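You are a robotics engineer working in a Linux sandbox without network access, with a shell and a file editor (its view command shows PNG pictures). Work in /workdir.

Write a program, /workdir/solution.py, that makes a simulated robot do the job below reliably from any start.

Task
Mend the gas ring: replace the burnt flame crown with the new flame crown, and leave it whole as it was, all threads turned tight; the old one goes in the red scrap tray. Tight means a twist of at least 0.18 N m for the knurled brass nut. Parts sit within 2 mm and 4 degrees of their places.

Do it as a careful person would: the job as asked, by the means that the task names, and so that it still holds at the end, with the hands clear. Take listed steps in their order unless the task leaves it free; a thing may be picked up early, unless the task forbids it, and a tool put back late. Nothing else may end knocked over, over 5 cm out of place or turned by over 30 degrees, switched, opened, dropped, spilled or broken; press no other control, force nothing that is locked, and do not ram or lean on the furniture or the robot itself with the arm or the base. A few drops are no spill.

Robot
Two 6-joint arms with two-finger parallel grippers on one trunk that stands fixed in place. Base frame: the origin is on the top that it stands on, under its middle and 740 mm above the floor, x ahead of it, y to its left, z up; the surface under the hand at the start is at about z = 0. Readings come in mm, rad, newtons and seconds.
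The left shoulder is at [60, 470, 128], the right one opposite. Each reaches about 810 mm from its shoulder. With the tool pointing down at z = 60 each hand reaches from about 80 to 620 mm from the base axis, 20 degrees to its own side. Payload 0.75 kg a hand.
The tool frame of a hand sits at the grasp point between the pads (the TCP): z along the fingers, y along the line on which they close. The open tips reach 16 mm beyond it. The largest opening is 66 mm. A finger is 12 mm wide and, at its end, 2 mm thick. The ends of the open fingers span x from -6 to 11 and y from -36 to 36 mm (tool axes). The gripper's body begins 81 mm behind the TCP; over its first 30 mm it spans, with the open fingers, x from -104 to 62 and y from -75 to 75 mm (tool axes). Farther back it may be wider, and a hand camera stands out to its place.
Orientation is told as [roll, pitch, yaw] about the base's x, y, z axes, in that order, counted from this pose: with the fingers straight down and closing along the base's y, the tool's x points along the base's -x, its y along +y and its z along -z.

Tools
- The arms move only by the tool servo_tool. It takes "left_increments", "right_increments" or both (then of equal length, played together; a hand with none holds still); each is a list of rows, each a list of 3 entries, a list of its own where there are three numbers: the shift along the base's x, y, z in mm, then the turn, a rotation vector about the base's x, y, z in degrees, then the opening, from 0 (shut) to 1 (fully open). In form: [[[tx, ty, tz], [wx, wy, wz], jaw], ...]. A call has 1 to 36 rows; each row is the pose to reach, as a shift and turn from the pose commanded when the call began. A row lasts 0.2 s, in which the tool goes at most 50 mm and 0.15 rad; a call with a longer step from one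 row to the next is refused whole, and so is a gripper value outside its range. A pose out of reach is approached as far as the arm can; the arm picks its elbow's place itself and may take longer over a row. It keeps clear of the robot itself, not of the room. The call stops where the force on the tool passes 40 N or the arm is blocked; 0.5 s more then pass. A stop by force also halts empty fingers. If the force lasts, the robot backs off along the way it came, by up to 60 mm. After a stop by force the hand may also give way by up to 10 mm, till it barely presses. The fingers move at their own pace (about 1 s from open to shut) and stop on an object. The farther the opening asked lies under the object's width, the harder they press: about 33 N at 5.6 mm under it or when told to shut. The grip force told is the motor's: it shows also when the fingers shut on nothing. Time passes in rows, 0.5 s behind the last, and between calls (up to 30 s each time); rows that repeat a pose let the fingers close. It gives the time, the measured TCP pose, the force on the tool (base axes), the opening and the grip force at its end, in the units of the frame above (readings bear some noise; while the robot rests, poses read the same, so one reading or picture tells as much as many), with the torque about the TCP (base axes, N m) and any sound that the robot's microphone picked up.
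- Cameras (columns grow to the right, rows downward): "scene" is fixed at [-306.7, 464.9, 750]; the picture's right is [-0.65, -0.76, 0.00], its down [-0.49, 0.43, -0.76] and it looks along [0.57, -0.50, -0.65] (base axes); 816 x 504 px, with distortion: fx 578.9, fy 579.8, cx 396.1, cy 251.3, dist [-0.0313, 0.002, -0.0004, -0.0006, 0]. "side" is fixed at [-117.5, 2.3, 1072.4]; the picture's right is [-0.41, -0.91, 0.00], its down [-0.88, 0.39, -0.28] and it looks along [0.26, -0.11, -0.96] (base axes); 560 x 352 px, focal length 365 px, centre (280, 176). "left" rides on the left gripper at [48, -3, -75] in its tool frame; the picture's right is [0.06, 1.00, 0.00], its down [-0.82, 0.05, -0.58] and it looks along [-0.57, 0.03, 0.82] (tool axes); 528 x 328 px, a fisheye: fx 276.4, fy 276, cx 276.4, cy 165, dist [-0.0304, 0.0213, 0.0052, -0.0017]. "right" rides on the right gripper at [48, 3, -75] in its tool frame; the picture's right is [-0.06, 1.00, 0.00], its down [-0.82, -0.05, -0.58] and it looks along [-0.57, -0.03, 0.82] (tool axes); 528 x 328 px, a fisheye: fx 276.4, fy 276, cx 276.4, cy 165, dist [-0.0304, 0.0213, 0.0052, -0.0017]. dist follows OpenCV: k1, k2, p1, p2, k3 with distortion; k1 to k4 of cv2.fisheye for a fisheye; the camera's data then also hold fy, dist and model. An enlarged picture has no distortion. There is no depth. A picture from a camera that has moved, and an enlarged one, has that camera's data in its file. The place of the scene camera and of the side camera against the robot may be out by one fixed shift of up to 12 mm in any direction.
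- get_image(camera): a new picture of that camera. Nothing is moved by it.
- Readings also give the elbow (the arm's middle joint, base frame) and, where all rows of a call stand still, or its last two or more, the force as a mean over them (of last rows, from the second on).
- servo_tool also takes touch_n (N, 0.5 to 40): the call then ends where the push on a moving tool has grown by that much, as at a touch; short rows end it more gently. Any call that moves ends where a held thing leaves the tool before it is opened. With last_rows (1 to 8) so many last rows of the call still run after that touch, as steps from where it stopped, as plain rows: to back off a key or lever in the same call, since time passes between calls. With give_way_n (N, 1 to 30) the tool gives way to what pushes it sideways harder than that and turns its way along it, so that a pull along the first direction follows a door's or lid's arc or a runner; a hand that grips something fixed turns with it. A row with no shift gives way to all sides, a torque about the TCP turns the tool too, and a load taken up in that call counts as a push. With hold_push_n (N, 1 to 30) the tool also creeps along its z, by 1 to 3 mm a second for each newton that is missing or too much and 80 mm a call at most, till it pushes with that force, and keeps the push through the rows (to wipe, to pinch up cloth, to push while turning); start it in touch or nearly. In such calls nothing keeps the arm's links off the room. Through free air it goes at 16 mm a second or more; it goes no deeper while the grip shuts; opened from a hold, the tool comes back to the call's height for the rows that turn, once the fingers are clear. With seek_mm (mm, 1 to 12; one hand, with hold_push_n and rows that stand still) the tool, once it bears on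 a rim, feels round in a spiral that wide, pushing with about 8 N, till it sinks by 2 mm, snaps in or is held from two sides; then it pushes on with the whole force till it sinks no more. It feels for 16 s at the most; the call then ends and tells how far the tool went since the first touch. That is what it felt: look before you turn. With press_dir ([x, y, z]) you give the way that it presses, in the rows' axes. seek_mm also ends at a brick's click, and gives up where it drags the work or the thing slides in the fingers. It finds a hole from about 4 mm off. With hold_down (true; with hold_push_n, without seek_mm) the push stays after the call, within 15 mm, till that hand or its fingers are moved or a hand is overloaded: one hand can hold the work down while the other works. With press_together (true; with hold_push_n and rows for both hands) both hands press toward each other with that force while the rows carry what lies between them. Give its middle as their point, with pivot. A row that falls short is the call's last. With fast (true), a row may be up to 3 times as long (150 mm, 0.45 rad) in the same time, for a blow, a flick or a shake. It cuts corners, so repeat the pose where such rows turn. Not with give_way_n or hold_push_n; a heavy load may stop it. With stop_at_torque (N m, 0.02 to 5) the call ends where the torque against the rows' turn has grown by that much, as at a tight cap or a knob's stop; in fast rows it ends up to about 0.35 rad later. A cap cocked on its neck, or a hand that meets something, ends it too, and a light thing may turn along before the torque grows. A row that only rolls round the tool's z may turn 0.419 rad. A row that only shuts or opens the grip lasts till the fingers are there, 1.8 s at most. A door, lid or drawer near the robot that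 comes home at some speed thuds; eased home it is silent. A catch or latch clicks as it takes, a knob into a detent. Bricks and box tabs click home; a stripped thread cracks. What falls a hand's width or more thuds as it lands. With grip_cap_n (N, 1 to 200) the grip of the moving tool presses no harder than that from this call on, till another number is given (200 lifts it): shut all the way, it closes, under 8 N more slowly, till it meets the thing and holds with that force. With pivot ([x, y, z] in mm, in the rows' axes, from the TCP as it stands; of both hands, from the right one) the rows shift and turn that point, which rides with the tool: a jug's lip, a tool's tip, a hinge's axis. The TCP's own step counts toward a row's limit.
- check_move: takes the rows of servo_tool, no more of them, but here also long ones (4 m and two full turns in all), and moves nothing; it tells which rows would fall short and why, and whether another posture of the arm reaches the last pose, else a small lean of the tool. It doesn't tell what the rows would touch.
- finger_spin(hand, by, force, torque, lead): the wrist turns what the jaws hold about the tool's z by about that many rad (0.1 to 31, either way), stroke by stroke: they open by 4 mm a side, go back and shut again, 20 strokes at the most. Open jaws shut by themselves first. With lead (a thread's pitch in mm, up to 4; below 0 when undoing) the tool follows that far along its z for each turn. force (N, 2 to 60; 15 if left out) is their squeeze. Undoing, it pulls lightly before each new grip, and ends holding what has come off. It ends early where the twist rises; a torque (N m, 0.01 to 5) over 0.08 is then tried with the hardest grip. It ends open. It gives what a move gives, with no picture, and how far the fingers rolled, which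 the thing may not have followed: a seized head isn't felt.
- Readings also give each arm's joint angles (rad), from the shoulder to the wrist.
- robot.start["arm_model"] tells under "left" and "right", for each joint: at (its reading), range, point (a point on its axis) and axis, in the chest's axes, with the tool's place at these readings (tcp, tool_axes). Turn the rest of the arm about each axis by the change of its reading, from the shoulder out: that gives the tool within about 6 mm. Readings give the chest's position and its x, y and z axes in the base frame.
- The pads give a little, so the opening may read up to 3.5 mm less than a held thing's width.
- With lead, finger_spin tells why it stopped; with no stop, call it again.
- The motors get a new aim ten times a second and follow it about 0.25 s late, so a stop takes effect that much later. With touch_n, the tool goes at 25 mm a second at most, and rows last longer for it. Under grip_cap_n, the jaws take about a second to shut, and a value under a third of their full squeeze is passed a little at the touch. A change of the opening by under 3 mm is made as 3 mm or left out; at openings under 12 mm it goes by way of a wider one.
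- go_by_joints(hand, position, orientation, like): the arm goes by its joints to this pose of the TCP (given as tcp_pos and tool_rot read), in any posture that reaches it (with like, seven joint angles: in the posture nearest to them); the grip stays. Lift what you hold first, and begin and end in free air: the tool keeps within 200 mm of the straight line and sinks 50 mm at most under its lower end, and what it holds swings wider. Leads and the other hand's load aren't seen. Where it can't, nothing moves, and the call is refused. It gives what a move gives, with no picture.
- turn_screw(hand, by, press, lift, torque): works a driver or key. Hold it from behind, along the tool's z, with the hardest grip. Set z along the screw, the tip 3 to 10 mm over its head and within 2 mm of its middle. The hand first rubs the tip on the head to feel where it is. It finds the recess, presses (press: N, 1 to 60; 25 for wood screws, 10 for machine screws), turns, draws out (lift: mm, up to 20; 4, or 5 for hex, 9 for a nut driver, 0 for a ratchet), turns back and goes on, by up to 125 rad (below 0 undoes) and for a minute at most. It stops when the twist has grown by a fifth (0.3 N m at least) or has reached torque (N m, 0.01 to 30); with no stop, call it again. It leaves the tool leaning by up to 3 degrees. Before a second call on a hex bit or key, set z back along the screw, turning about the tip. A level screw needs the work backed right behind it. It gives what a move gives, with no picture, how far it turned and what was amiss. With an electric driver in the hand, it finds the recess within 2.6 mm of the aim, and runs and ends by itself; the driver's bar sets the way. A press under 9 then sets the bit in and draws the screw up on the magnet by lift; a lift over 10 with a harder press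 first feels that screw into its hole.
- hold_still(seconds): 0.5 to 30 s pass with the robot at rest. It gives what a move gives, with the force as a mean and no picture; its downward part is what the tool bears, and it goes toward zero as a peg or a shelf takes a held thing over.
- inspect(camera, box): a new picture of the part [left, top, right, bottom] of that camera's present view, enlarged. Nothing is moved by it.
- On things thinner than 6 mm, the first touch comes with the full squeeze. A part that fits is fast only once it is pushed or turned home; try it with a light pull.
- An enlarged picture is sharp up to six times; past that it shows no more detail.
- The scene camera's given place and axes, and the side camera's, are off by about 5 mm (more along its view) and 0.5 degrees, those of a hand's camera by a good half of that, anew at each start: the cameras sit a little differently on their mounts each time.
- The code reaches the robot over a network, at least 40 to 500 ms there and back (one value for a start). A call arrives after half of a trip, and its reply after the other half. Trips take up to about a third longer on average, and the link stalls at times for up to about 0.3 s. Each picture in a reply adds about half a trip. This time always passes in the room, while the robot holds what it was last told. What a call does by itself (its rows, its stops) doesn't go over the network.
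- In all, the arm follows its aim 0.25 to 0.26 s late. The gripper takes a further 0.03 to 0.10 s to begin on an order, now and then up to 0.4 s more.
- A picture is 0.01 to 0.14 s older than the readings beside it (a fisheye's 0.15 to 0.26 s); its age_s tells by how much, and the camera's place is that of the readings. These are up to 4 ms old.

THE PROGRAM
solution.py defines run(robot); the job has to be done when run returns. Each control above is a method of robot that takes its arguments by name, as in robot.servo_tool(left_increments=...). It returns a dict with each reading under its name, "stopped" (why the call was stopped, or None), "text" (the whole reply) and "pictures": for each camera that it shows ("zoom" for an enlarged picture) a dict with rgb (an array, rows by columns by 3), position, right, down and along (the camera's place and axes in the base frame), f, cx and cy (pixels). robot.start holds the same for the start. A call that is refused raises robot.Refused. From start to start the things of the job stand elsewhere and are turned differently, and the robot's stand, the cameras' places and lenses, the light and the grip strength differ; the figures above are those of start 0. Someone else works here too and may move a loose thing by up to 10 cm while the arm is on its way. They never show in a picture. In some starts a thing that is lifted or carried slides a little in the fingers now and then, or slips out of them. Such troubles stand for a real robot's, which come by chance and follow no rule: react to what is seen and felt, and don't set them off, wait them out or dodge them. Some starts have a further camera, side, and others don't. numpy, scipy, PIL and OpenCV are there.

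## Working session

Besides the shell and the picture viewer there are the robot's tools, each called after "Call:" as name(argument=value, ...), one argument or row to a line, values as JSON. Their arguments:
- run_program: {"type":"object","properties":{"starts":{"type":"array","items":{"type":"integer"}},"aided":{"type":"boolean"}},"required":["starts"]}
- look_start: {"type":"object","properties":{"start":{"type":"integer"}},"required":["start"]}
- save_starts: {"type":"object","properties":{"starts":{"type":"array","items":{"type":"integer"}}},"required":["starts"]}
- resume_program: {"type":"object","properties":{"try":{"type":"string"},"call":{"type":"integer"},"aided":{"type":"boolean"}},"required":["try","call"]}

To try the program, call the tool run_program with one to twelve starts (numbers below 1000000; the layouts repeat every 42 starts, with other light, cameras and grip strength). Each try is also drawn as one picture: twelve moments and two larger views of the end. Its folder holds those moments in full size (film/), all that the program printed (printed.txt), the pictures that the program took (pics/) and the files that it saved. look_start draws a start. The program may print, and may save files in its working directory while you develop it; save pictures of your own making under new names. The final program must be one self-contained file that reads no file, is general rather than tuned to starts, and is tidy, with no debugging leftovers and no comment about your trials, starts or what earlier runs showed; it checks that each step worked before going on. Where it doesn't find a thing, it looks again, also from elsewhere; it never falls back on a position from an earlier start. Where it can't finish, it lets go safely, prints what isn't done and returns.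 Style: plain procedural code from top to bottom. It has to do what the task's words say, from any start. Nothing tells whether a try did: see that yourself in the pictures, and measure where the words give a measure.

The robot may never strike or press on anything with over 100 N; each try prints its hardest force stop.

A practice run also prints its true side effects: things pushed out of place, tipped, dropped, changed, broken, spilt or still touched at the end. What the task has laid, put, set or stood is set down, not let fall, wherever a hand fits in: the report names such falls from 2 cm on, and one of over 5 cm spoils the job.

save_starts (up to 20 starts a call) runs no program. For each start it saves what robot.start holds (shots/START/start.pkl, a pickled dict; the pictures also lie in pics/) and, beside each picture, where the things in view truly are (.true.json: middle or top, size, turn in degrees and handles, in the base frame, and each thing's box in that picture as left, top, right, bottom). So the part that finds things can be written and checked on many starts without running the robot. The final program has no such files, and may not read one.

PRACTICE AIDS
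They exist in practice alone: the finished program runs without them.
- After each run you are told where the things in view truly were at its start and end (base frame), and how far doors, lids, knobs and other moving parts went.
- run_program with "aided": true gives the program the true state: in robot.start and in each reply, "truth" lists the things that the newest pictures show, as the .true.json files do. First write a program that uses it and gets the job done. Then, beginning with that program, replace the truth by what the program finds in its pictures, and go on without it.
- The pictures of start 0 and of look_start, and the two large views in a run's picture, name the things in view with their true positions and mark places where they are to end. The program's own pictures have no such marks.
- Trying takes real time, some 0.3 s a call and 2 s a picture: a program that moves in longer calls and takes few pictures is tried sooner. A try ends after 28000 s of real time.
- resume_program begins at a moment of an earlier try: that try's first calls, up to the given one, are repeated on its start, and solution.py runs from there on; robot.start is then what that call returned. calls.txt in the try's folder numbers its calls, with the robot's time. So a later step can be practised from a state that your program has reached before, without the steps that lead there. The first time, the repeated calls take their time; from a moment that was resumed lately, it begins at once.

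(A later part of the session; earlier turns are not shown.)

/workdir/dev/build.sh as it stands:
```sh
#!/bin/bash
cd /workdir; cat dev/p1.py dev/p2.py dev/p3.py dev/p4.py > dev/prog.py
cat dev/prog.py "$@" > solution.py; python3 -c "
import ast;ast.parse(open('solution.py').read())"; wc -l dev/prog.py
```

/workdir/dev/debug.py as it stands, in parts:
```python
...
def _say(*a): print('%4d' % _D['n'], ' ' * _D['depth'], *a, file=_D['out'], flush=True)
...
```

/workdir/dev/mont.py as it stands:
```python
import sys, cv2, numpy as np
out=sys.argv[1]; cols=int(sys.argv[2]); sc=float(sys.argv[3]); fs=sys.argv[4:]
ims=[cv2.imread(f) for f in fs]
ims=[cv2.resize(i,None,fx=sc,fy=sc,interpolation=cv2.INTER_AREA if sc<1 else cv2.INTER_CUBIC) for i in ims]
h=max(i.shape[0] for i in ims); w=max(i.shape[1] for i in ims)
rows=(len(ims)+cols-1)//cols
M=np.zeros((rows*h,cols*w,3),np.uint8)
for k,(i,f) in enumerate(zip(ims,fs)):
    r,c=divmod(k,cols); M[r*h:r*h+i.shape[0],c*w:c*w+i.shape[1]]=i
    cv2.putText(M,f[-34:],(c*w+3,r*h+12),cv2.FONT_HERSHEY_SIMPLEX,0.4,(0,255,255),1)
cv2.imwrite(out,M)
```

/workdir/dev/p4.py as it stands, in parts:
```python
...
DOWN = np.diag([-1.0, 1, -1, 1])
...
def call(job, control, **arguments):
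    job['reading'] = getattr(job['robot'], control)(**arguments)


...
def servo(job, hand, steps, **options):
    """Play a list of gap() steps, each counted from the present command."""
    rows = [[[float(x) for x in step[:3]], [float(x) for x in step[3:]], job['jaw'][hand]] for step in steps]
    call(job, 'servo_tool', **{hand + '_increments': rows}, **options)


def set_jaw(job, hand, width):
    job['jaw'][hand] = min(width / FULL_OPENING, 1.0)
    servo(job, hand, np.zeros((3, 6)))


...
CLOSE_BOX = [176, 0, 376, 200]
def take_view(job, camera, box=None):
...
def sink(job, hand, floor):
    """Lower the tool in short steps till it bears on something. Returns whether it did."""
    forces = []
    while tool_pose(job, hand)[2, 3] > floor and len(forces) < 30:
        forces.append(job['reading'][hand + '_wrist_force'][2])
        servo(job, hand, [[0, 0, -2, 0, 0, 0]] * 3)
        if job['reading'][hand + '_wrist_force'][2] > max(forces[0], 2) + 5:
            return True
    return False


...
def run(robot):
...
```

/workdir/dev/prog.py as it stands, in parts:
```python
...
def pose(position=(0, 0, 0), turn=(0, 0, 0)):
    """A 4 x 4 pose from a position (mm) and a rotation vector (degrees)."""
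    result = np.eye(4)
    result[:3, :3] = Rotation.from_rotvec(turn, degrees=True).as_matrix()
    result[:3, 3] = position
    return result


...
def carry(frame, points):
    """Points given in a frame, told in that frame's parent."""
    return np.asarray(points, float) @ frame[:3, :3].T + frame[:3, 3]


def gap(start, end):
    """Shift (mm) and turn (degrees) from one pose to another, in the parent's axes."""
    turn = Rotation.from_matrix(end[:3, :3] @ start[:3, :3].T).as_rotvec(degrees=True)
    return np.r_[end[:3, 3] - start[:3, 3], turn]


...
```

```bash
cd /workdir; cut -c1-190 runs/011_start0/trace.txt
```

```text
   0     TRUE ring ([268.0, -57.0], [0.0, 81.0], -117.0, 0)
   0     TRUE new crown ([196.0, 329.0], [0.0, 14.0], 173.0, 0)
   0     TRUE cap ([287.0, -21.0], [60.0, 69.0], -117.0, 0)
   0     TRUE support ([287.0, -21.0], [56.0, 94.0], -117.0, 0)
   0     TRUE nut ([287.0, -21.0], [69.0, 82.0], -117.0, 0)
   0     TRUE old crown ([287.0, -21.0], [46.0, 60.0], -117.0, 0)
   0     TRUE leaflet ([534.0, -191.0], [0.0, 265.0], -88.0, 0)
   0     TRUE tray ([304.0, -487.0], [0.0, 25.0], -72.0, 0)
   0  park  left
   1   settle [259.9 360.2 250. ] 5 calls 0 left [ 0.6   0.5  -7.1   1.19 -0.33 -0.22] F [ 1.8 -1.7  1.3]
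   1  find_mount  left
   2     fit fingers q 0.98 n 113 at [ 1.11 -0.41  0.43] yaw 0.0 moved [ 1.11 -0.41  0.43  0.06  0.11  0.02]
   2     fit fingers q 0.98 n 113 at [ 1.11 -0.41  0.43] yaw 0.0 moved [ 1.11 -0.41  0.43  0.06  0.11  0.02]
   2     fit fingers q 0.98 n 113 at [ 1.11 -0.41  0.43] yaw 0.0 moved [ 1.11 -0.41  0.43  0.06  0.11  0.02]
   2     fit fingers q 0.98 n 113 at [ 1.11 -0.41  0.43] yaw 0.0 moved [ 1.11 -0.41  0.43  0.06  0.11  0.02]
   2     fit fingers q 0.98 n 113 at [ 1.11 -0.41  0.43] yaw 0.0 moved [ 1.11 -0.41  0.43  0.06  0.11  0.02]
   2     fit fingers q 0.98 n 113 at [ 1.11 -0.41  0.43] yaw 0.0 moved [ 1.11 -0.41  0.43  0.06  0.11  0.02]
   2  park  right
   3   settle [ 259.9 -359.8  250. ] 5 calls 0 left [-2.5  -2.5  -4.3  -0.8   0.02 -0.01] F [1.4 1.2 2.1]
   3  find_mount  right
   4     fit fingers q 0.66 n 98 at [-2.22  1.29  8.01] yaw 0.1 moved [-2.22  1.29  8.01 -0.17 -0.08  0.14]
   4     fit fingers q 0.67 n 97 at [-2.22  1.29  8.  ] yaw 0.1 moved [-2.22  1.29  8.   -0.17 -0.08  0.13]
   4     fit fingers q 0.97 n 120 at [ 2.22 -1.62 -3.  ] yaw 0.2 moved [ 2.22 -1.62 -3.   -0.18 -0.03  0.2 ]
   4     fit fingers q 0.67 n 97 at [-2.22  1.29  8.  ] yaw 0.1 moved [-2.22  1.29  8.   -0.17 -0.08  0.13]
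   4     fit fingers q 0.97 n 120 at [ 2.22 -1.62 -3.  ] yaw 0.2 moved [ 2.22 -1.62 -3.   -0.18 -0.03  0.2 ]
   4     fit fingers q 0.67 n 135 at [  5.6    1.25 -11.49] yaw 0.2 moved [  5.6    1.25 -11.49  -0.18  -0.     0.18]
   4  pick  right support
   4   reach_round  right support
   6    settle [302.    8.4 140. ] 5 calls 1 left [ 0.98 -0.8  -0.6  -0.   -0.26  0.09] F [-4.5 -6.7 -2.9]
   6    observe  right support 40
   8       fit stack q 0.90 n 1319 at [292.58 -34.18  70.76] yaw -111.4 moved [ 1.84 -0.1   0.76 -2.19  3.3   0.49]
   8       fit stack q 0.89 n 1315 at [292.56 -34.19  70.81] yaw -111.5 moved [ 1.82 -0.11  0.81 -2.06  3.38  5.47]
   8       fit stack q 0.61 n 1337 at [292.63 -34.13  70.67] yaw -117.3 moved [ 1.89 -0.04  0.67 -2.06  3.42  4.64]
   8       fit support q 0.89 n 562 at [291.77 -34.73  56.8 ] yaw -111.5 moved [-0.01 -0.02 -0.   -0.   -0.   -0.01]
   8       trim [ 1.22 -1.95 -3.45]
   8    = observe True
  10    settle [308.7  -0.8 118. ] 2 calls 2 left [ 1.75 -0.17  1.68  0.3  -0.02 -0.2 ] F [0.6 2.2 1.6]
  10    observe  right support
  12       fit stack q 0.77 n 1392 at [295.49 -32.25  70.49] yaw -111.7 moved [-1.16 -0.79  0.49  0.38  0.33 -0.15]
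  12       fit support q 0.80 n 611 at [295.4  -32.16  56.49] yaw -111.6 moved [-0.01 -0.01  0.    0.   -0.    0.01]
  12       trim [ 0.58 -2.42 -3.27]
  12    = observe True
  13    jaw 19.7 -> 19.6 0.0 shift [ 0.5  -1.4  -2.8  -0.14 -0.02  0.05]
  20    settle [307.9  -1.9 110. ] 0.8 calls 7 left [ 0.22 -0.09 -0.38 -0.28  0.07 -0.08] F [3.5 5.9 1.1]
  46    settle [307.9  -1.9  92. ] 0.5 calls 25 left [-0.08  2.81  2.62  0.8  -0.4   0.67] F [-1.5 -2.7 -1.8]
  46    observe  right support
  48       fit stack q 0.84 n 1013 at [294.43 -32.15  70.59] yaw -112.0 moved [-1.31  0.39  0.59  0.17 -0.02 -0.28]
  48       fit support q 0.88 n 375 at [294.43 -32.14  56.59] yaw -112.0 moved [-0.   -0.03  0.    0.   -0.   -0.02]
  48       trim [-0.1  -2.49 -3.1 ]
  48    = observe True
  73    settle [306.8  -1.6  92. ] 0.5 calls 25 left [ 0.97 -0.24 -1.5  -0.04 -0.01  0.08] F [-1.1 -1.2 -1.8]
  74      TRUE support ([286.0, -21.0], [56.0, 94.0], -117.0, 0)
  74   jaw 0 -> 5.5 33.2 shift [ 1.3   0.2   0.    0.05 -0.16  0.12]
  75      TRUE support ([286.0, -22.0], [56.0, 94.0], -117.0, 0)
  76      TRUE support ([285.0, -23.0], [57.0, 96.0], -117.0, 0)
  77      TRUE support ([285.0, -23.0], [60.0, 99.0], -117.0, 0)
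  78      TRUE support ([286.0, -22.0], [65.0, 103.0], -117.0, 0)
  79      TRUE support ([286.0, -21.0], [69.0, 107.0], -117.0, 0)
  80      TRUE support ([286.0, -22.0], [70.0, 109.0], -117.0, 0)
  81      TRUE support ([286.0, -22.0], [73.0, 112.0], -117.0, 0)
  82      TRUE support ([285.0, -22.0], [75.0, 114.0], -117.0, 0)
  83      TRUE support ([286.0, -21.0], [106.0, 144.0], -117.0, 0)
  83   settle [306.3  -1.7 140. ] 4 calls 1 left [-0.3  -0.9  -3.3  -0.42  0.3  -0.31] F [-2.6 -6.3 -5.8]
  83  observe  right base
  85     fit support q 0.86 n 359 at [294.44 -31.84 105.64] yaw -111.5 moved [ 0.29  0.18 -0.24  0.04 -0.22  0.02]
  85     fit stack q 0.86 n 569 at [295.56 -32.18  70.32] yaw -111.5 moved [ 1.13  0.03  0.32 -0.37 -0.02  0.44]
  85     trim [-0.22 -2.3  -3.42]
  85  = observe True
  85  set_down  right [  90. -245.    0.]
  86      TRUE support ([84.0, -232.0], [114.0, 158.0], -103.0, 2)
  87      TRUE support ([81.0, -233.0], [43.0, 84.0], -102.0, 1)
  87   settle [  94.5 -212.    77.7] 5 calls 1 left [ 0.61 -0.28 -3.9  -0.82  0.08  0.07] F [-0.1  0.6 -2.5]
  87   observe  right None
  88       TRUE support ([81.0, -233.0], [42.0, 83.0], -102.0, 1)
  89      fit support q 0.86 n 362 at [  89.37 -244.16   43.42] yaw -97.7 moved [-0.03  0.01 -0.01  0.02  0.01 -0.  ]
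  89   = observe True
  90      TRUE support ([79.0, -234.0], [11.0, 51.0], -102.0, 0)
  90   settle [  94.5 -212.    49.7] 3 calls 1 left [ 1.43  0.63  0.09 -0.04  0.12  0.16] F [ 0.2  0.3 -1.1]
  90   sink  right 22.67
  91       TRUE support ([79.0, -234.0], [9.0, 48.0], -102.0, 0)
  92       TRUE support ([79.0, -235.0], [7.0, 46.0], -102.0, 0)
  93       TRUE support ([79.0, -234.0], [5.0, 44.0], -102.0, 0)
  94       TRUE support ([79.0, -234.0], [3.0, 42.0], -101.0, 1)
  95       TRUE support ([79.0, -233.0], [0.0, 40.0], -101.0, 1)
  96       TRUE support ([79.0, -233.0], [0.0, 39.0], -101.0, 0)
  97       TRUE support ([79.0, -233.0], [0.0, 38.0], -101.0, 0)
  97   = sink True
  97   let_go  right
  99    jaw 19.7 -> 19.6 0.1 shift [-0.5  -2.2   0.3  -0.57  0.07  0.09]
 101    settle [  92.5 -214.1   72.5] 4 calls 2 left [ 0.2   0.3  -1.    0.    0.   -0.11] F [ 0.6  0.5 -2.4]
 102    jaw 66 -> 65.9 0.2 shift [ 0.4   0.7   1.4   0.27 -0.15 -0.1 ]
 102  observe  right support 20
 104     fit support q 0.86 n 587 at [  87.6  -244.8    -0.41] yaw -97.4 moved [ 0.36  0.07  0.14 -0.03 -0.32  0.26]
 104     fit support q 0.86 n 586 at [  87.61 -244.79   -0.43] yaw -97.4 moved [-0.89  0.07  0.13 -0.01 -0.31 -4.75]
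 104     fit support q 0.86 n 588 at [  87.61 -244.8    -0.42] yaw -97.4 moved [ 0.37  0.07  0.14 -0.05 -0.32  5.25]
 104     trim [ 0.13 -1.91 -3.29]
 104  = observe True
 104  reach_round  right nut
 105   settle [  92.7 -213.7  140. ] 5 calls 1 left [ 0.7  -0.6   2.27  0.02 -0.24  0.  ] F [-0.1 -0.6 -2.4]
 107   settle [295.5 -31.7 140. ] 5 calls 1 left [-1.97 -3.32  1.27 -0.03  0.15  0.3 ] F [2.7 4.5 0.3]
 107   observe  right nut 40
 109      fit stack q 0.75 n 954 at [292.53 -31.49  69.92] yaw -111.8 moved [-1.13  0.23 -0.08  0.17  0.29 -0.31]
 109      fit stack q 0.76 n 952 at [292.53 -31.5   69.92] yaw -111.8 moved [-1.13  0.22 -0.08  0.18  0.27  4.69]
 109      fit stack q 0.75 n 950 at [292.53 -31.5   69.92] yaw -111.8 moved [ 0.74  2.09 -0.08  0.16  0.29 -5.31]
 109      fit nut q 0.56 n 101 at [292.57 -31.49  68.93] yaw -111.6 moved [ 0.05  0.    0.    0.   -0.    0.2 ]
 109      trim [ 0.22 -2.24 -3.28]
 109   = observe True
 111   settle [292.9 -31.7 113. ] 2 calls 2 left [-0.59  1.4  -0.12 -0.07 -0.   -0.05] F [2.4 5.8 0.4]
 111   observe  right nut
 113      fit stack q 0.69 n 950 at [291.96 -30.74  70.03] yaw -111.9 moved [-0.9   0.96  0.03  0.18  0.02 -0.03]
 113      fit nut q 0.50 n 115 at [291.96 -30.71  69.03] yaw -112.0 moved [-0.    0.02  0.    0.   -0.   -0.19]
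 113      trim [ 0.2  -2.34 -3.13]
 113   = observe True
 114   jaw 39.5 -> 39.0 0.1 shift [-0.2  -0.5   0.4  -0.1   0.05 -0.  ]
 122   settle [292.  -30.8 105. ] 0.8 calls 8 left [ 0.48 -0.15  0.5   0.15 -0.01 -0.13] F [-3.  -5.7 -0.8]
 148   settle [292.  -30.8  87. ] 0.5 calls 25 left [-0.92 -1.75  1.9  -0.22  0.04  0.08] F [1.4 2.5 1.1]
 148   observe  right nut
 150      fit stack q 0.76 n 826 at [292.31 -31.07  69.82] yaw -112.1 moved [ 0.33 -0.2  -0.18 -0.03  0.   -0.25]
 150      fit nut q 0.56 n 151 at [292.32 -31.06  68.82] yaw -112.3 moved [ 0.01  0.01  0.    0.   -0.   -0.18]
 150      trim [ 0.38 -2.33 -3.16]
 150   = observe True
 154   settle [292.3 -31.1  87. ] 0.5 calls 4 left [ 0.12 -0.05  0.42  0.17 -0.04 -0.01] F [2.5 6.  0.1]
 155     TRUE cap ([287.0, -21.0], [60.0, 69.0], -19.0, 0)
 155     TRUE nut ([286.0, -21.0], [69.0, 82.0], -107.0, 0)
 155     TRUE old crown ([287.0, -21.0], [46.0, 60.0], -88.0, 0)
 155  SPIN {'hand': 'right', 'by': -12, 'force': 30, 'lead': -1} ['time_s: 190.3', 'fingers rolled: -1.972', 'strokes: 4']
 155  observe  right base
 157     fit stack q 0.68 n 960 at [291.51 -32.51  69.72] yaw -112.1 moved [-0.81 -1.45 -0.28 -0.32 -0.08 -0.03]
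 157     trim [ 0.67 -2.11 -3.41]
 157  = observe True
 158     TRUE ring ([267.0, -58.0], [0.0, 81.0], -117.0, 0)
 158     TRUE cap ([286.0, -22.0], [60.0, 69.0], 139.0, 0)
 158     TRUE nut ([285.0, -22.0], [69.0, 82.0], -108.0, 0)
 158     TRUE old crown ([286.0, -22.0], [46.0, 60.0], -80.0, 0)
 158  SPIN {'hand': 'right', 'by': -12, 'force': 30, 'lead': -1} ['time_s: 252.5', 'fingers rolled: -2.81', 'strokes: 4']
 158  observe  right base
 160     fit stack q 0.72 n 889 at [290.84 -33.23  69.86] yaw -112.1 moved [-0.66 -0.77 -0.14  0.21  0.52  0.08]
 160     trim [ 0.82 -2.67 -3.46]
 160  = observe True
```

```bash
cd /workdir; cat > dev/steps.py <<'E'
import sys,pickle; sys.path.insert(0,'dev')
from prog import *
np.set_printoptions(precision=1,suppress=True,linewidth=220,formatter={'float':lambda x:'%5.1f'%x})
L=pickle.load(open(sys.argv[1]+'/log.pkl','rb')); h=sys.argv[2]; a,b=int(sys.argv[3]),int(sys.argv[4])
M=L[0][2]['arm_model'][h] if 'arm_model' in L[0][2] else None
def T(r):
    f=pose(r[h+'_tcp_pos']); f[:3,:3]=Rotation.from_euler('xyz',r[h+'_tool_rot']).as_matrix(); return f
def jac(r):
    F=pose((0,0,128)); cols=[]
    for j in (0,1,3,4,5,6):
        ax=np.array(M['axis'][j]); p=np.array(M['point'][j]); w=F[:3,:3]@ax
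        cols.append(np.r_[np.radians(np.cross(w,r[h+'_tcp_pos']-carry(F,p))),w])
        F=F@pose(p,ax*np.degrees(r[h+'_joint angles'][j]-M['at'][j]))@pose(-p)
    return np.transpose(cols)
last=L[0][2]
for e in L:
    if e[0]=='call' and h+'_tcp_pos' in e[4]:
        r=e[4]
        if a<=e[1]<=b:
            rows=e[3].get(h+'_increments'); c=np.r_[rows[-1][0],rows[-1][1]] if rows else np.zeros(6); m=gap(T(last),T(r)); J=jac(r)
            if len(sys.argv)>5: print(e[1],'%.1f'%(r['time_s']-last['time_s']),'cmd',10*np.linalg.solve(J,c),'mov',10*np.linalg.solve(J,m))
            else: print(e[1],'%.1f'%(r['time_s']-last['time_s']),len(rows or []),'cmd',c,'mov',m,'F',np.array(r[h+'_wrist_force']),r[h+'_width'])
        last=r
E
python3 dev/steps.py runs/011_start0 right 9 46; python3 dev/steps.py runs/011_start0 right 21 46 j; grep -n "spin" runs/011_start0/calls.txt
```

```text
9 2.0 2 cmd [  7.7 -10.0 -23.8  -2.4   2.9   5.6] mov [  6.2  -6.3 -18.7  -1.4   2.6   5.6] F [  0.4   2.2   1.6] 65.9
10 0.8 1 cmd [  1.5  -3.7  -5.1  -0.6   0.6  -0.1] mov [ -0.2  -3.5  -6.8  -0.9   0.6   0.2] F [  0.6   2.2   1.6] 65.9
13 2.2 3 cmd [  0.0   0.0   0.0   0.0   0.0   0.0] mov [  0.5  -1.4  -2.8  -0.1  -0.0   0.1] F [  1.7   2.8   1.6] 19.6
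14 0.7 1 cmd [  0.4   0.1  -2.9   0.8   0.3  -0.4] mov [  0.7   0.9  -4.2   0.4   0.3  -0.3] F [  2.7   4.6   1.3] 19.6
15 0.8 1 cmd [ -0.3  -0.8   1.3   0.4   0.1  -0.1] mov [  0.3   0.4  -1.1   0.4   0.5  -0.3] F [  2.3   5.3   1.2] 19.6
16 0.7 1 cmd [ -0.6  -1.2   2.4  -0.1  -0.5   0.1] mov [  0.3  -1.7  -1.5  -0.5  -0.1   0.0] F [  3.8   6.2   0.0] 19.6
17 0.8 1 cmd [ -0.9   0.5   3.9   0.4  -0.4   0.1] mov [  1.2  -0.8   0.9  -0.1  -0.4   0.0] F [  4.4   8.1   0.5] 19.6
18 0.7 1 cmd [ -2.1   1.3   3.0   0.5   0.1   0.1] mov [ -0.8   0.4   1.9   0.4   0.1  -0.0] F [  2.9   6.8  -0.1] 19.6
19 0.8 1 cmd [ -1.3   0.9   1.1   0.1  -0.1   0.1] mov [  0.1   0.1   1.7   0.2  -0.1  -0.0] F [  5.1   8.9   1.1] 19.6
20 0.7 1 cmd [ -1.4   0.8  -0.6  -0.1  -0.0   0.1] mov [ -1.6   0.9  -0.2   0.2  -0.1   0.2] F [  3.5   5.9   1.1] 19.6
21 0.8 1 cmd [  0.2  -0.1 -12.4  -0.3   0.1  -0.1] mov [ -1.0  -1.0 -12.5  -0.2   0.1  -0.1] F [  4.8   7.4   1.1] 19.6
22 0.7 1 cmd [  1.2   0.9  -5.9  -0.1  -0.0  -0.0] mov [  1.0   1.8  -0.7   0.5  -0.3   0.0] F [  3.5   5.3   1.1] 19.6
23 0.8 1 cmd [  0.2  -0.9  -5.2  -0.6   0.3  -0.0] mov [ -0.1  -1.6   0.0  -0.5   0.1  -0.1] F [  0.6   0.2   1.1] 19.6
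24 0.7 1 cmd [  0.3   0.7  -5.2  -0.1   0.2   0.0] mov [ -0.5   0.1  -2.5  -0.1   0.3   0.0] F [ -1.2  -2.2   0.2] 19.6
25 0.8 1 cmd [  0.8   0.6  -2.7  -0.0  -0.0  -0.0] mov [  0.7   1.7  -1.1   0.3  -0.2   0.0] F [ -0.7   0.0   1.1] 19.6
26 0.9 1 cmd [  0.1  -1.1  -1.6  -0.3   0.2  -0.0] mov [ -0.3  -1.3  -4.5  -0.7   0.4  -0.0] F [ -2.6  -4.2  -0.4] 19.6
27 0.8 1 cmd [  0.4   0.2   2.9   0.4  -0.2   0.0] mov [ -0.4  -0.4   0.2  -0.1   0.0   0.0] F [ -2.9  -4.6  -1.2] 19.6
28 0.7 1 cmd [  0.8   0.6   2.7   0.5  -0.2   0.0] mov [  1.0   2.2  -0.1   0.6  -0.4   0.0] F [  2.3   3.9   1.1] 19.6
29 0.8 1 cmd [ -0.2  -1.6   2.8  -0.1   0.1  -0.0] mov [ -0.8  -1.1   0.2  -0.3   0.2   0.4] F [  2.2   4.2   0.2] 19.6
30 0.7 1 cmd [  0.6  -0.5   2.6   0.2  -0.1  -0.4] mov [ -0.4  -1.1   0.0  -0.3   0.2   0.1] F [  1.0   1.7  -1.0] 19.6
31 0.8 1 cmd [  1.0   0.6   2.6   0.5  -0.3  -0.5] mov [  0.5   1.1   1.9   0.6  -0.5  -0.8] F [  4.3   8.0   0.2] 19.6
32 0.7 1 cmd [  0.5  -0.5   0.7  -0.2   0.1   0.3] mov [ -0.4  -1.3   0.0  -0.4   0.1  -0.1] F [  0.0   1.8  -2.0] 19.6
33 0.7 1 cmd [  0.9   0.8   0.7   0.2  -0.0   0.3] mov [  0.1   0.2   2.0   0.0   0.1   0.1] F [ -2.6  -2.2  -1.9] 19.6
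34 0.8 1 cmd [  0.8   0.6  -1.3   0.2  -0.1   0.2] mov [  1.1   0.3   0.5   0.4   0.2   0.6] F [ -2.5  -2.0  -0.6] 19.6
35 0.8 1 cmd [ -0.3   0.3  -1.8  -0.1  -0.3  -0.4] mov [  2.0   0.4  -0.1   0.1  -0.6  -0.1] F [ -0.6  -0.9  -0.1] 19.6
36 0.7 1 cmd [ -2.3  -0.1  -1.7  -0.3   0.3  -0.3] mov [  0.5   0.8  -0.1   0.2  -0.2  -0.3] F [  0.9   2.4   0.4] 19.6
37 0.7 1 cmd [ -2.8  -0.9  -1.6  -0.5   0.5  -0.0] mov [ -1.7  -1.4  -1.4  -0.4   0.5  -0.5] F [  3.5   4.8   1.3] 19.6
38 0.8 1 cmd [ -1.1   0.5  -0.2  -0.2   0.0   0.5] mov [ -2.0  -2.3   0.1  -0.7   0.5   0.1] F [ -2.5  -5.1  -1.1] 19.6
39 0.8 1 cmd [  0.9   2.8  -0.3   0.5  -0.5   0.4] mov [  0.1   2.0   0.3   0.2  -0.6   0.2] F [ -2.7  -6.2   0.1] 19.6
40 0.8 1 cmd [  0.8   0.8  -0.6   0.3   0.1   0.2] mov [ -0.6   2.1   0.4   0.6   0.2   0.3] F [ -3.3  -6.8  -0.6] 19.6
41 0.7 1 cmd [  1.4  -1.3  -1.0  -0.3  -0.0  -0.1] mov [  0.8   1.3   0.4   0.3  -0.3   0.3] F [ -0.9  -2.5   0.8] 19.6
42 0.8 1 cmd [  0.6  -2.6  -1.4  -0.6   0.2  -0.4] mov [ -0.9  -2.7  -1.2  -0.9   0.3   0.1] F [ -4.4  -6.1  -1.0] 19.6
43 0.7 1 cmd [  1.5   0.1  -0.2   0.2  -0.1  -0.5] mov [  1.0   0.7  -0.4  -0.0  -0.1   0.0] F [ -3.8  -7.2  -0.9] 19.6
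44 0.8 1 cmd [  0.5  -0.6   0.2   0.3  -0.0  -0.5] mov [  1.2   2.3  -0.6   0.7  -0.4  -0.3] F [  2.3   3.4   0.2] 19.6
45 0.7 1 cmd [ -0.7  -2.9   0.8  -0.5   0.4  -0.1] mov [ -1.5  -3.3  -2.1  -0.9   0.3  -0.4] F [  1.6   2.0   0.1] 19.6
46 0.8 1 cmd [  0.8   0.4   2.9   0.4   0.0   0.3] mov [  0.9  -2.4   0.3  -0.4   0.4  -0.4] F [ -1.5  -2.7  -1.8] 19.6
21 0.8 cmd [  0.0   5.2  14.5  -0.7 -16.9   0.1] mov [  0.5   0.8  22.5  -0.2 -21.1   0.2]
22 0.7 cmd [ -0.5   5.6   1.2  -0.5  -6.2  -0.6] mov [  0.1  -0.3   1.7  -0.3  -7.8  -0.2]
23 0.8 cmd [ -0.6   5.9  -0.4  -0.2   1.5  -0.2] mov [ -0.1   0.8  -1.2  -1.7   5.4   0.8]
24 0.7 cmd [ -0.5   5.2   0.7   1.6  -3.9  -1.2] mov [ -0.2   2.1   1.2   2.0  -1.2  -0.9]
25 0.8 cmd [ -0.3   3.1  -0.6  -0.5  -2.6  -0.3] mov [  0.5   1.9  -1.4  -0.7  -4.0   0.3]
26 0.9 cmd [ -0.8   1.3   0.8   0.2   1.4  -0.5] mov [ -0.4   5.4  -0.8   0.1   3.5  -0.2]
27 0.8 cmd [ -0.3  -4.1   1.6   0.1  -2.1  -0.6] mov [  0.2  -1.0   1.5  -0.1   0.1   0.2]
28 0.7 cmd [ -0.5  -3.0   0.1   0.1  -2.2  -0.8] mov [  0.3  -0.1   0.0  -0.3  -6.9  -0.0]
29 0.8 cmd [ -0.8  -3.0   0.2   0.4   4.7  -0.5] mov [  0.0  -0.2   0.1   0.4   3.8  -3.8]
30 0.7 cmd [ -0.9  -3.0   0.3   0.2   0.7   3.1] mov [ -0.4   0.3  -0.3   0.6   3.7  -1.4]
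31 0.8 cmd [ -0.5  -3.3   0.7  -0.4  -3.1   4.4] mov [  0.4  -4.3   3.8  -0.9  -7.0   8.2]
32 0.7 cmd [ -0.8   1.3  -3.7   0.1   4.4  -3.3] mov [ -0.1   0.1  -0.1  -0.4   3.9   0.6]
33 0.7 cmd [ -0.6   1.2  -3.6   0.5   0.6  -4.2] mov [ -0.4   0.4  -4.5   1.0   4.3  -1.4]
34 0.8 cmd [ -0.3   0.8   0.9  -0.4  -3.8  -2.8] mov [ -1.9  -0.0  -0.9   2.7  -1.2  -8.3]
35 0.8 cmd [  1.5   0.5   2.3  -2.8  -3.1   5.7] mov [  0.0  -0.3   0.6  -4.6  -4.4   1.1]
36 0.7 cmd [  1.4   0.9   1.8   1.8   1.2   4.4] mov [ -0.0  -0.3   0.6  -0.1  -3.4   2.7]
37 0.7 cmd [  1.5   1.3   1.1   1.8   4.6   1.9] mov [ -0.1  -0.3   3.5   2.5   2.1   5.1]
38 0.8 cmd [  1.7   1.8  -2.8  -1.1   3.0  -3.1] mov [  0.2  -0.3   0.7   1.2   7.8  -0.6]
39 0.8 cmd [  1.5   2.1  -3.5  -2.3  -4.9  -2.8] mov [  2.7   0.6  -1.9  -4.6  -3.3   0.9]
40 0.8 cmd [ -1.2   1.5  -1.6   2.4  -1.6  -3.8] mov [ -0.0  -0.1  -0.6   4.5  -3.8  -3.2]
41 0.7 cmd [ -1.3   1.6  -0.9  -2.0   2.1  -0.2] mov [  0.2   0.3  -1.5  -0.8  -2.8  -3.4]
42 0.8 cmd [ -1.6   1.1   0.9  -1.0   4.6   3.1] mov [ -0.1   1.3   0.3  -1.2   7.5  -0.2]
43 0.7 cmd [ -1.5  -0.2   0.6   0.2  -3.0   2.9] mov [ -0.2   3.0  -4.7  -1.1   1.6  -0.1]
44 0.8 cmd [ -1.3  -3.2   5.4   1.4  -4.6   2.9] mov [  0.0  -0.6   2.0   0.1  -9.6   3.0]
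45 0.7 cmd [ -1.3  -2.5   3.2   1.2   5.2   0.3] mov [  0.0  -0.9   6.0  -0.9   3.8   4.3]
46 0.8 cmd [ -1.2  -1.4  -3.1   1.8   1.7  -4.3] mov [ -2.7   0.9  -1.9   1.6   6.9   1.0]
155:155 190.3 s finger_spin
158:158 252.5 s finger_spin
```

```bash
cd /workdir; ls runs/011_start0/pics | tail -12; python3 dev/mont.py dev/m1.png 3 0.9 $(ls runs/011_start0/pics/*.png | tail -6 | awk 'NR%2==0') $(ls runs/011_start0/film/*.png | tail -5 | head -3)
```

```text
170_right.json
170_right.png
171_zoom.json
171_zoom.png
179_right.json
179_right.png
180_zoom.json
180_zoom.png
183_right.json
183_right.png
184_zoom.json
184_zoom.png
```

View /workdir/dev/m1.png

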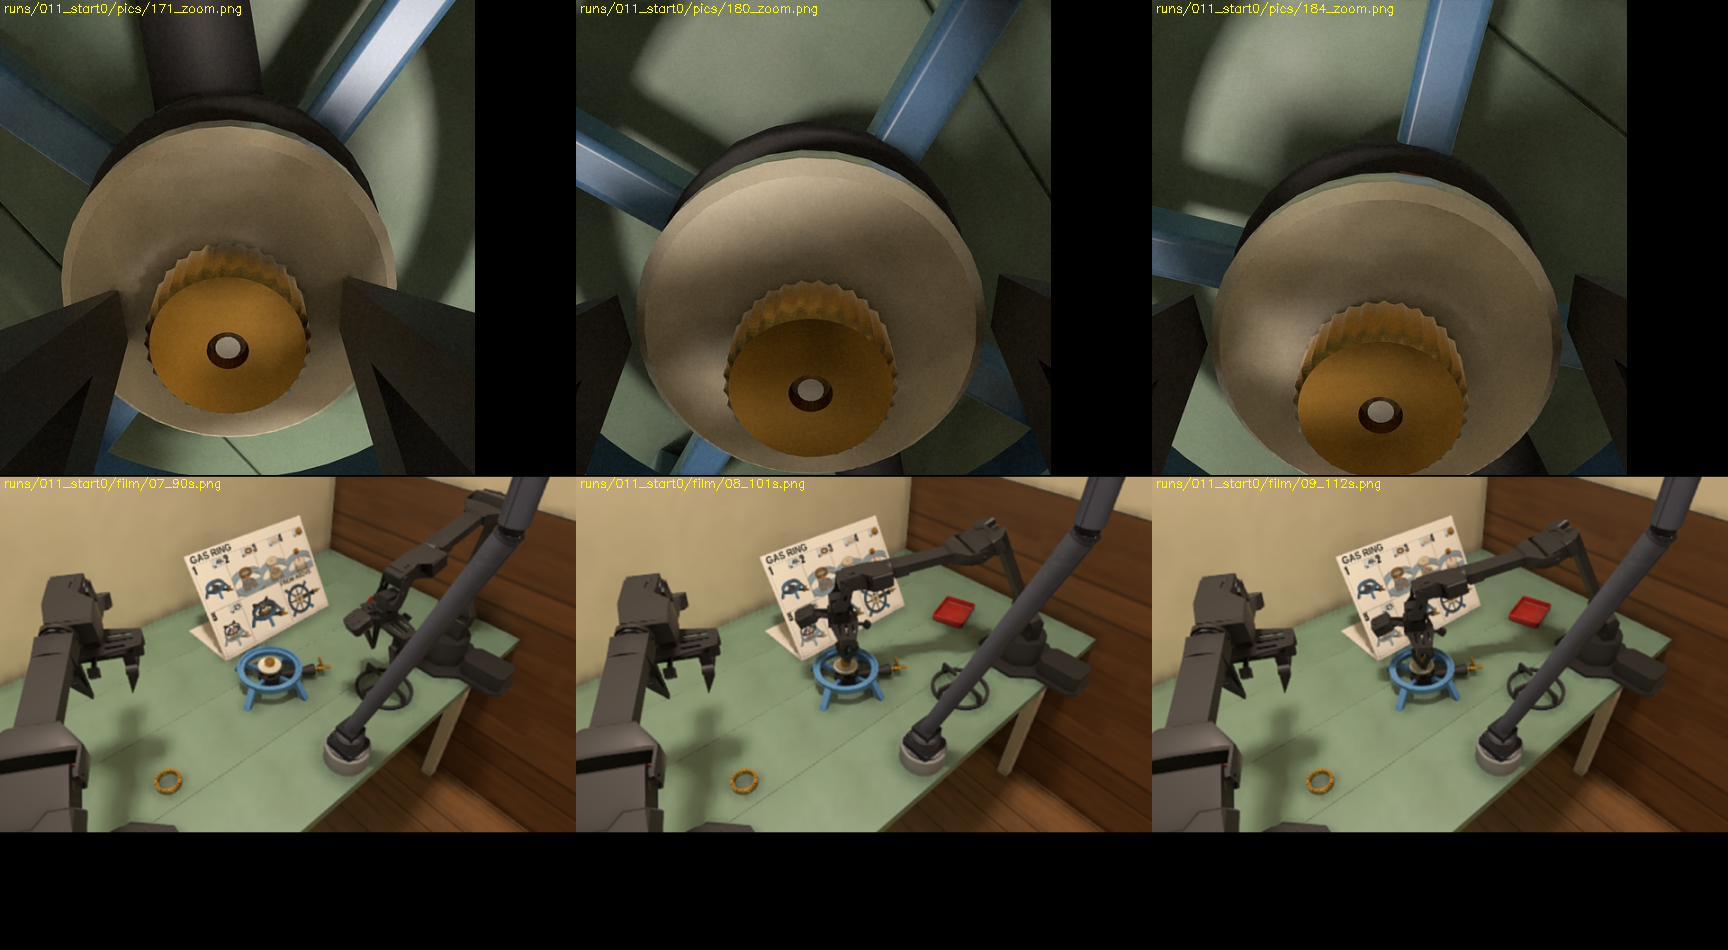

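```bash
cd /workdir; python3 - <<'E'
s=open('dev/p4.py').read()
s=s.replace("""    call(job, 'servo_tool', **{hand + '_increments': rows}, **options)""","""    call(job, 'servo_tool', **{hand + '_increments': rows + rows[-1:] * 3}, **options)""")
s=s.replace("np.zeros((3, 6)))","np.zeros((1, 6)))").replace("[[0, 0, -2, 0, 0, 0]] * 3)","[[0, 0, -2, 0, 0, 0]])")
open('dev/p4.py','w').write(s)
E
cat > dev/mkresume.py <<'E'
import sys,pickle,base64
L=pickle.load(open(sys.argv[1]+'/log.pkl','rb')); n=int(sys.argv[2])
S=[e for e in L if e[0]=='enter' and e[1]>=n][0]
print('# state at',S[1],S[2],file=sys.stderr)
print("def restore(job):\n    import base64; job.update(pickle.loads(base64.b64decode(%r)))\nSEED_TRUTH=False\n"%base64.b64encode(pickle.dumps(S[4])))
print("_AM=%r"%L[0][2].get('arm_model'))
print("_run2=run\ndef run(robot):\n    robot.start.setdefault('arm_model',_AM)\n    if 'left_tcp_pos' not in robot.start: robot.start.update({k:v for k,v in robot.hold_still(seconds=0.5).items()})\n    _run2(robot)\n")
E
python3 dev/mkresume.py runs/011_start0 154 > dev/r.py
cat > dev/s.py <<'E'
def script(job):
    restore(job); h='right'; job['jaw'][h]=39.5/66
    def roll(deg,**o):
        n=int(abs(deg)/20)+1; z=(Rotation.from_euler('xyz', job['reading'][h + '_tool_rot']).as_matrix()@DOWN[:3,:3])[:,2]
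        servo(job,h,[np.r_[0,0,0,z*deg*k/n] for k in range(1,n+1)],**o)
        r=job['reading']; _say('roll',deg,r[h+'_tcp_pos'],r[h+'_joint angles'],r[h+'_wrist_force'],r[h+'_moment'],r[h+'_width'])
    servo(job,h,np.zeros((1,6))); roll(0.01)
    roll(60); roll(60)
    for k in range(8):
        set_jaw(job,h,0)
        if k==0:
            for j in range(4): roll(-5)
            roll(-100); roll(-120)
        else: roll(-240)
        set_jaw(job,h,36); roll(240)
        if k%2: take_view(job,h,CLOSE_BOX)
E
dev/build.sh dev/debug.py dev/r.py dev/s.py
```

```text
599 dev/prog.py# state at 155 observe
```

Call:
resume_program(
  try="011_start0",
  call=154,
  aided=true,
)

```text
start 0: the program ran to its end; ended at 213 s after 45 calls; force stops 0; side effects: none; picture: runs/012_start0/film.png
truly, at the start (base frame, mm): cast iron gas ring middle [268.0, -57.0, 41.0], turned -117.0 degrees; new flame crown middle [196.0, 329.0, 7.0], turned 173.0 degrees; enamel burner cap middle [287.0, -21.0, 65.0], turned -117.0 degrees; pan support middle [287.0, -21.0, 75.0], turned -117.0 degrees; knurled brass nut middle [287.0, -21.0, 76.0], turned -117.0 degrees; burnt flame crown middle [287.0, -21.0, 53.0], turned -117.0 degrees; scrap top [304.0, -487.0, 4.0], turned -72.0 degrees; leaflet middle [534.0, -191.0, 133.0], turned -88.0 degrees; red scrap tray middle [304.0, -487.0, 13.0], turned -72.0 degrees
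truly, at the end (base frame, mm): cast iron gas ring middle [262.0, -70.0, 41.0], turned -117.0 degrees; new flame crown middle [196.0, 329.0, 7.0], turned 173.0 degrees; enamel burner cap middle [280.0, -34.0, 65.0], turned -117.0 degrees; pan support middle [79.0, -233.0, 19.0], turned -101.0 degrees; knurled brass nut middle [280.0, -34.0, 76.0], turned -155.0 degrees; burnt flame crown middle [280.0, -34.0, 53.0], turned -117.0 degrees; scrap top [304.0, -487.0, 4.0], turned -72.0 degrees; short mould end middle [360.0, 482.0, 35.0], turned 0.0 degrees; leaflet middle [534.0, -191.0, 133.0], turned -88.0 degrees; short mould end middle [360.0, 538.0, 35.0], turned 0.0 degrees; draining block middle [360.0, 510.0, 10.0], turned -90.0 degrees
calls 45 cpu 0
```

```bash
cd /workdir; cut -c1-190 runs/012*/trace.txt
```

```text
   0     TRUE ring ([268.0, -57.0], [0.0, 81.0], -117.0, 0)
   0     TRUE new crown ([196.0, 329.0], [0.0, 14.0], 173.0, 0)
   0     TRUE cap ([287.0, -21.0], [60.0, 69.0], -117.0, 0)
   0     TRUE support ([79.0, -233.0], [0.0, 38.0], -101.0, 0)
   0     TRUE nut ([287.0, -21.0], [69.0, 82.0], -117.0, 0)
   0     TRUE old crown ([287.0, -21.0], [46.0, 60.0], -117.0, 0)
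   0     TRUE leaflet ([534.0, -191.0], [0.0, 265.0], -88.0, 0)
   2  roll 0.01 [292.4, -30.6, 87.0] [1.068, 0.578, 0.0, 1.196, 0.038, 1.422, -0.023] [3.8, 5.5, -0.8] [-0.02, 0.09, 0.03] 39.0
   3  roll 60 [291.3, -33.0, 90.4] [1.08, 0.578, 0.0, 1.185, 0.009, 1.447, 1.035] [-2.1, -2.4, -1.8] [-0.04, 0.01, 0.07] 39.0
   4  roll 60 [290.9, -32.7, 95.8] [1.094, 0.578, 0.0, 1.166, -0.023, 1.471, 2.101] [-2.5, -4.3, -0.7] [0.02, 0.0, 0.05] 39.0
   5  jaw 0 -> 24.5 33.4 shift [ 1.    0.3   0.2   0.08 -0.15  0.07]
   6  roll -5 [291.5, -31.5, 95.7] [1.094, 0.579, 0.0, 1.164, -0.021, 1.466, 2.026] [-2.0, -4.0, -0.7] [0.12, -0.05, -0.19] 24.9
   7  roll -5 [290.5, -30.5, 95.7] [1.094, 0.579, 0.0, 1.164, -0.019, 1.464, 1.934] [-2.4, -2.3, 0.7] [0.08, -0.08, -0.11] 24.7
   8  roll -5 [289.9, -29.8, 95.8] [1.096, 0.581, 0.0, 1.161, -0.016, 1.466, 1.847] [-3.1, -4.5, 0.0] [0.08, -0.04, -0.17] 24.1
   9  roll -5 [289.7, -29.8, 95.8] [1.096, 0.581, 0.0, 1.161, -0.016, 1.468, 1.768] [-1.8, -2.0, 1.1] [0.09, -0.02, -0.26] 24.1
  10     TRUE nut ([287.0, -21.0], [69.0, 82.0], -22.0, 0)
  10  roll -100 [289.9, -33.2, 96.4] [1.086, 0.595, 0.0, 1.136, 0.0, 1.51, 0.007] [-3.1, -6.2, 0.9] [0.03, -0.06, -0.11] 24.1
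  11     TRUE ring ([268.0, -59.0], [0.0, 81.0], -117.0, 0)
  11     TRUE cap ([286.0, -23.0], [60.0, 69.0], -117.0, 0)
  11     TRUE nut ([286.0, -23.0], [70.0, 83.0], 80.0, 0)
  11     TRUE old crown ([286.0, -23.0], [46.0, 60.0], -117.0, 0)
  11  STOPPED servo_tool stopped in row 8 (right hand): the held thing left the tool; the commanded pose is now the measured one
  11  roll -120 [292.7, -32.1, 99.3] [1.073, 0.623, 0.0, 1.079, 0.023, 1.566, -2.1] [0.4, -0.7, 0.8] [-0.07, 0.0, -0.01] 0.0
  12     TRUE nut ([286.0, -23.0], [70.0, 83.0], 102.0, 0)
  12  jaw 36 -> 35.9 0.0 shift [-0.2   0.2   0.7   0.13  0.01 -0.23]
  13  roll 240 [290.9, -29.2, 100.1] [1.07, 0.66, 0.0, 1.016, 0.045, 1.627, 2.082] [0.3, 2.1, -0.2] [0.0, -0.03, 0.05] 35.9
  14     TRUE nut ([286.0, -23.0], [70.0, 83.0], 98.0, 0)
  14  jaw 0 -> 0.0 26.0 shift [ 8.   -3.3   0.    0.36 -0.25 -1.06]
  15  roll -240 [294.1, -32.4, 100.2] [1.066, 0.677, 0.0, 0.988, 0.033, 1.662, -2.087] [0.2, 0.2, 0.0] [-0.03, 0.01, -0.07] 0.0
  16     TRUE nut ([286.0, -23.0], [70.0, 83.0], 126.0, 0)
  16  jaw 36 -> 35.9 0.0 shift [-0.4   0.3   1.1  -0.02 -0.24  0.39]
  17  roll 240 [290.3, -29.5, 97.8] [1.07, 0.712, 0.0, 0.939, 0.045, 1.707, 2.084] [2.3, 5.1, 1.3] [-0.02, 0.02, 0.04] 35.9
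  19     TRUE nut ([286.0, -23.0], [70.0, 83.0], 127.0, 0)
  19  jaw 0 -> 24.3 33.0 shift [ 1.1   0.7  -0.6   0.34  0.01 -0.2 ]
  20     TRUE ring ([264.0, -66.0], [0.0, 81.0], -117.0, 0)
  20     TRUE cap ([282.0, -30.0], [60.0, 69.0], -117.0, 0)
  20     TRUE nut ([282.0, -30.0], [70.0, 83.0], 162.0, 0)
  20     TRUE old crown ([282.0, -30.0], [46.0, 60.0], -117.0, 0)
  20  STOPPED servo_tool stopped in row 4 (right hand): the held thing left the tool; the commanded pose is now the measured one
  20  roll -240 [290.2, -29.8, 101.5] [1.063, 0.71, 0.0, 0.929, 0.065, 1.723, 0.904] [-1.3, -0.7, 0.7] [0.05, -0.08, -0.03] 0.0
  21  jaw 36 -> 35.9 0.0 shift [ 0.3  -0.4  -0.1  -0.14 -0.03  0.41]
  22  roll 240 [291.6, -32.0, 103.4] [1.07, 0.745, 0.0, 0.866, 0.038, 1.791, 2.976] [-2.5, -7.7, -1.7] [0.2, 0.12, 0.76] 35.9
  23  jaw 0 -> 0.0 25.5 shift [ 0.1  0.   0.  -0.  -0.  -0. ]
  24  roll -240 [294.5, -31.2, 101.0] [1.073, 0.792, 0.0, 0.791, 0.016, 1.852, -1.121] [5.9, 7.0, 4.8] [-0.02, -0.01, -0.07] 0.0
  25  jaw 36 -> 35.9 0.0 shift [-2.7   0.4   1.2  -0.21  0.27  0.3 ]
  26  roll 240 [289.4, -29.0, 96.0] [1.075, 0.845, 0.0, 0.719, 0.04, 1.916, 2.976] [3.5, 3.9, 0.3] [0.17, 0.19, 0.76] 35.9
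  28     TRUE nut ([282.0, -30.0], [70.0, 83.0], 160.0, 0)
  28  jaw 0 -> 22.4 33.1 shift [ 3.3  -1.    0.1   0.22 -0.07 -0.39]
  29     TRUE ring ([262.0, -70.0], [0.0, 81.0], -117.0, 0)
  29     TRUE cap ([281.0, -33.0], [60.0, 69.0], -117.0, 0)
  29     TRUE nut ([280.0, -34.0], [70.0, 83.0], -146.0, 0)
  29     TRUE old crown ([281.0, -33.0], [46.0, 60.0], -117.0, 0)
  29  STOPPED servo_tool stopped in row 6 (right hand): the held thing left the tool; the commanded pose is now the measured one
  29  roll -240 [288.6, -28.9, 103.2] [1.066, 0.86, 0.0, 0.67, 0.07, 1.965, 1.491] [3.5, 5.0, 1.3] [-0.02, 0.04, 0.02] 0.0
  30  jaw 36 -> 35.9 0.1 shift [ 0.1  -0.1  -0.3  -0.05 -0.15 -0.29]
  31  roll 240 [289.5, -31.7, 105.1] [1.072, 0.874, 0.0, 0.642, 0.045, 2.0, 2.976] [-1.8, -5.3, -0.6] [0.2, 0.29, 0.77] 35.9
  32  jaw 0 -> 0.0 26.3 shift [0.  0.2 0.  0.  0.  0. ]
  33  roll -240 [292.5, -30.6, 102.3] [1.073, 0.953, 0.0, 0.511, 0.028, 2.091, -1.122] [3.9, 6.9, 3.3] [-0.03, 0.04, -0.04] 0.0
  34  jaw 36 -> 35.9 0.1 shift [-2.6   1.    0.6   0.09 -0.06  0.65]
  35     TRUE nut ([280.0, -34.0], [70.0, 83.0], -160.0, 0)
  35  roll 240 [288.0, -30.3, 101.8] [1.077, 1.007, 0.0, 0.421, 0.051, 2.166, 2.976] [1.4, -0.4, 0.1] [0.21, 0.23, 0.68] 35.9
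  37     TRUE nut ([280.0, -34.0], [70.0, 83.0], -152.0, 0)
  37  jaw 0 -> 0.0 25.7 shift [ 6.4  -2.3   2.3   0.59 -0.44 -0.89]
  38     TRUE nut ([280.0, -34.0], [70.0, 83.0], -148.0, 0)
  38  roll -240 [290.2, -32.9, 104.7] [1.065, 1.014, 0.0, 0.396, 0.065, 2.189, 0.951] [2.2, 4.2, 1.0] [0.0, 0.03, -0.03] 0.0
  39  jaw 36 -> 35.9 0.1 shift [ 0.6  -0.6   0.8  -0.01  0.11 -0.11]
  40  roll 240 [289.1, -34.8, 105.0] [1.07, 1.018, 0.0, 0.394, 0.049, 2.203, 2.155] [-4.2, -7.0, -0.6] [0.08, 0.0, 0.05] 35.9
  41     TRUE cap ([280.0, -34.0], [60.0, 69.0], -117.0, 0)
  41     TRUE nut ([280.0, -34.0], [70.0, 83.0], -150.0, 0)
  41     TRUE old crown ([280.0, -34.0], [46.0, 60.0], -117.0, 0)
  41  jaw 0 -> 0.0 26.0 shift [-1.1   1.8   0.2   0.27 -0.63  0.03]
  42  roll -240 [284.0, -35.3, 103.8] [1.075, 1.009, 0.0, 0.421, 0.059, 2.201, 0.56] [-1.8, -3.5, 1.4] [0.02, -0.03, -0.04] 0.0
  43     TRUE nut ([280.0, -34.0], [70.0, 83.0], -155.0, 0)
  43  jaw 36 -> 35.9 0.0 shift [ 4.3  -1.5   1.1   0.41 -0.36 -0.37]
  44  roll 240 [287.1, -37.8, 104.0] [1.072, 1.005, 0.0, 0.426, 0.049, 2.201, 1.963] [-1.5, -3.8, 0.9] [0.11, -0.01, 0.03] 35.9
```

```bash
cd /workdir; cat > dev/s.py <<'E'
def script(job):
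    restore(job); h='right'; job['jaw'][h]=39.5/66
    def show(t):
        r=job['reading']; _say(t,np.array(r[h+'_tcp_pos']),np.degrees(r[h+'_joint angles'])[[0,1,3,4,5,6]].round(1),np.array(r.get(h+'_mean force',r[h+'_wrist_force'])).round(1),r['time_s'])
    def roll(deg,per=20,**o):
        n=int(abs(deg)/per)+1
        servo(job,h,[np.r_[0,0,0,z*deg*k/n] for k in range(1,n+1)],**o); show('roll %4d'%deg)
    servo(job,h,[[0,0,20,0,0,0],[0,0,40,0,0,0]]); show('up')
    z=(Rotation.from_euler('xyz', job['reading'][h + '_tool_rot']).as_matrix()@DOWN[:3,:3])[:,2]
    for k in range(5): roll(120); roll(-120)
    for k in range(4): roll(20); roll(-20)
    for k in range(8): roll(15)
    roll(-120)
    for k in range(3): roll(120,per=70,fast=True); roll(-120,per=70,fast=True)
_s=script
def script(job):
    try: _s(job)
    except Exception as e: _say(e)
    h='right'
    for k in range(3):
        call(job,'finger_spin',hand=h,by=-3,force=30); r=job['reading']
        _say(np.array(r[h+'_tcp_pos']),np.degrees(r[h+'_joint angles'])[[0,1,3,4,5,6]].round(1))
E
dev/build.sh dev/debug.py dev/r.py dev/s.py
```

```text
599 dev/prog.py
```

Call:
resume_program(
  try="011_start0",
  call=154,
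  aided=true,
)

```text
start 0: the program ran to its end; ended at 187 s after 32 calls; force stops 0; side effects: none; picture: runs/013_start0/film.png
truly, at the start (base frame, mm): cast iron gas ring middle [268.0, -57.0, 41.0], turned -117.0 degrees; new flame crown middle [196.0, 329.0, 7.0], turned 173.0 degrees; enamel burner cap middle [287.0, -21.0, 65.0], turned -117.0 degrees; pan support middle [287.0, -21.0, 75.0], turned -117.0 degrees; knurled brass nut middle [287.0, -21.0, 76.0], turned -117.0 degrees; burnt flame crown middle [287.0, -21.0, 53.0], turned -117.0 degrees; scrap top [304.0, -487.0, 4.0], turned -72.0 degrees; leaflet middle [534.0, -191.0, 133.0], turned -88.0 degrees; red scrap tray middle [304.0, -487.0, 13.0], turned -72.0 degrees
truly, at the end (base frame, mm): cast iron gas ring middle [268.0, -57.0, 41.0], turned -117.0 degrees; new flame crown middle [196.0, 329.0, 7.0], turned 173.0 degrees; enamel burner cap middle [287.0, -21.0, 65.0], turned -117.0 degrees; pan support middle [79.0, -233.0, 19.0], turned -101.0 degrees; knurled brass nut middle [287.0, -21.0, 76.0], turned -117.0 degrees; burnt flame crown middle [287.0, -21.0, 53.0], turned -117.0 degrees; scrap top [304.0, -487.0, 4.0], turned -72.0 degrees; short mould end middle [360.0, 482.0, 35.0], turned 0.0 degrees; leaflet middle [534.0, -191.0, 133.0], turned -88.0 degrees; short mould end middle [360.0, 538.0, 35.0], turned 0.0 degrees; draining block middle [360.0, 510.0, 10.0], turned -90.0 degrees
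calls 31 cpu 0
```

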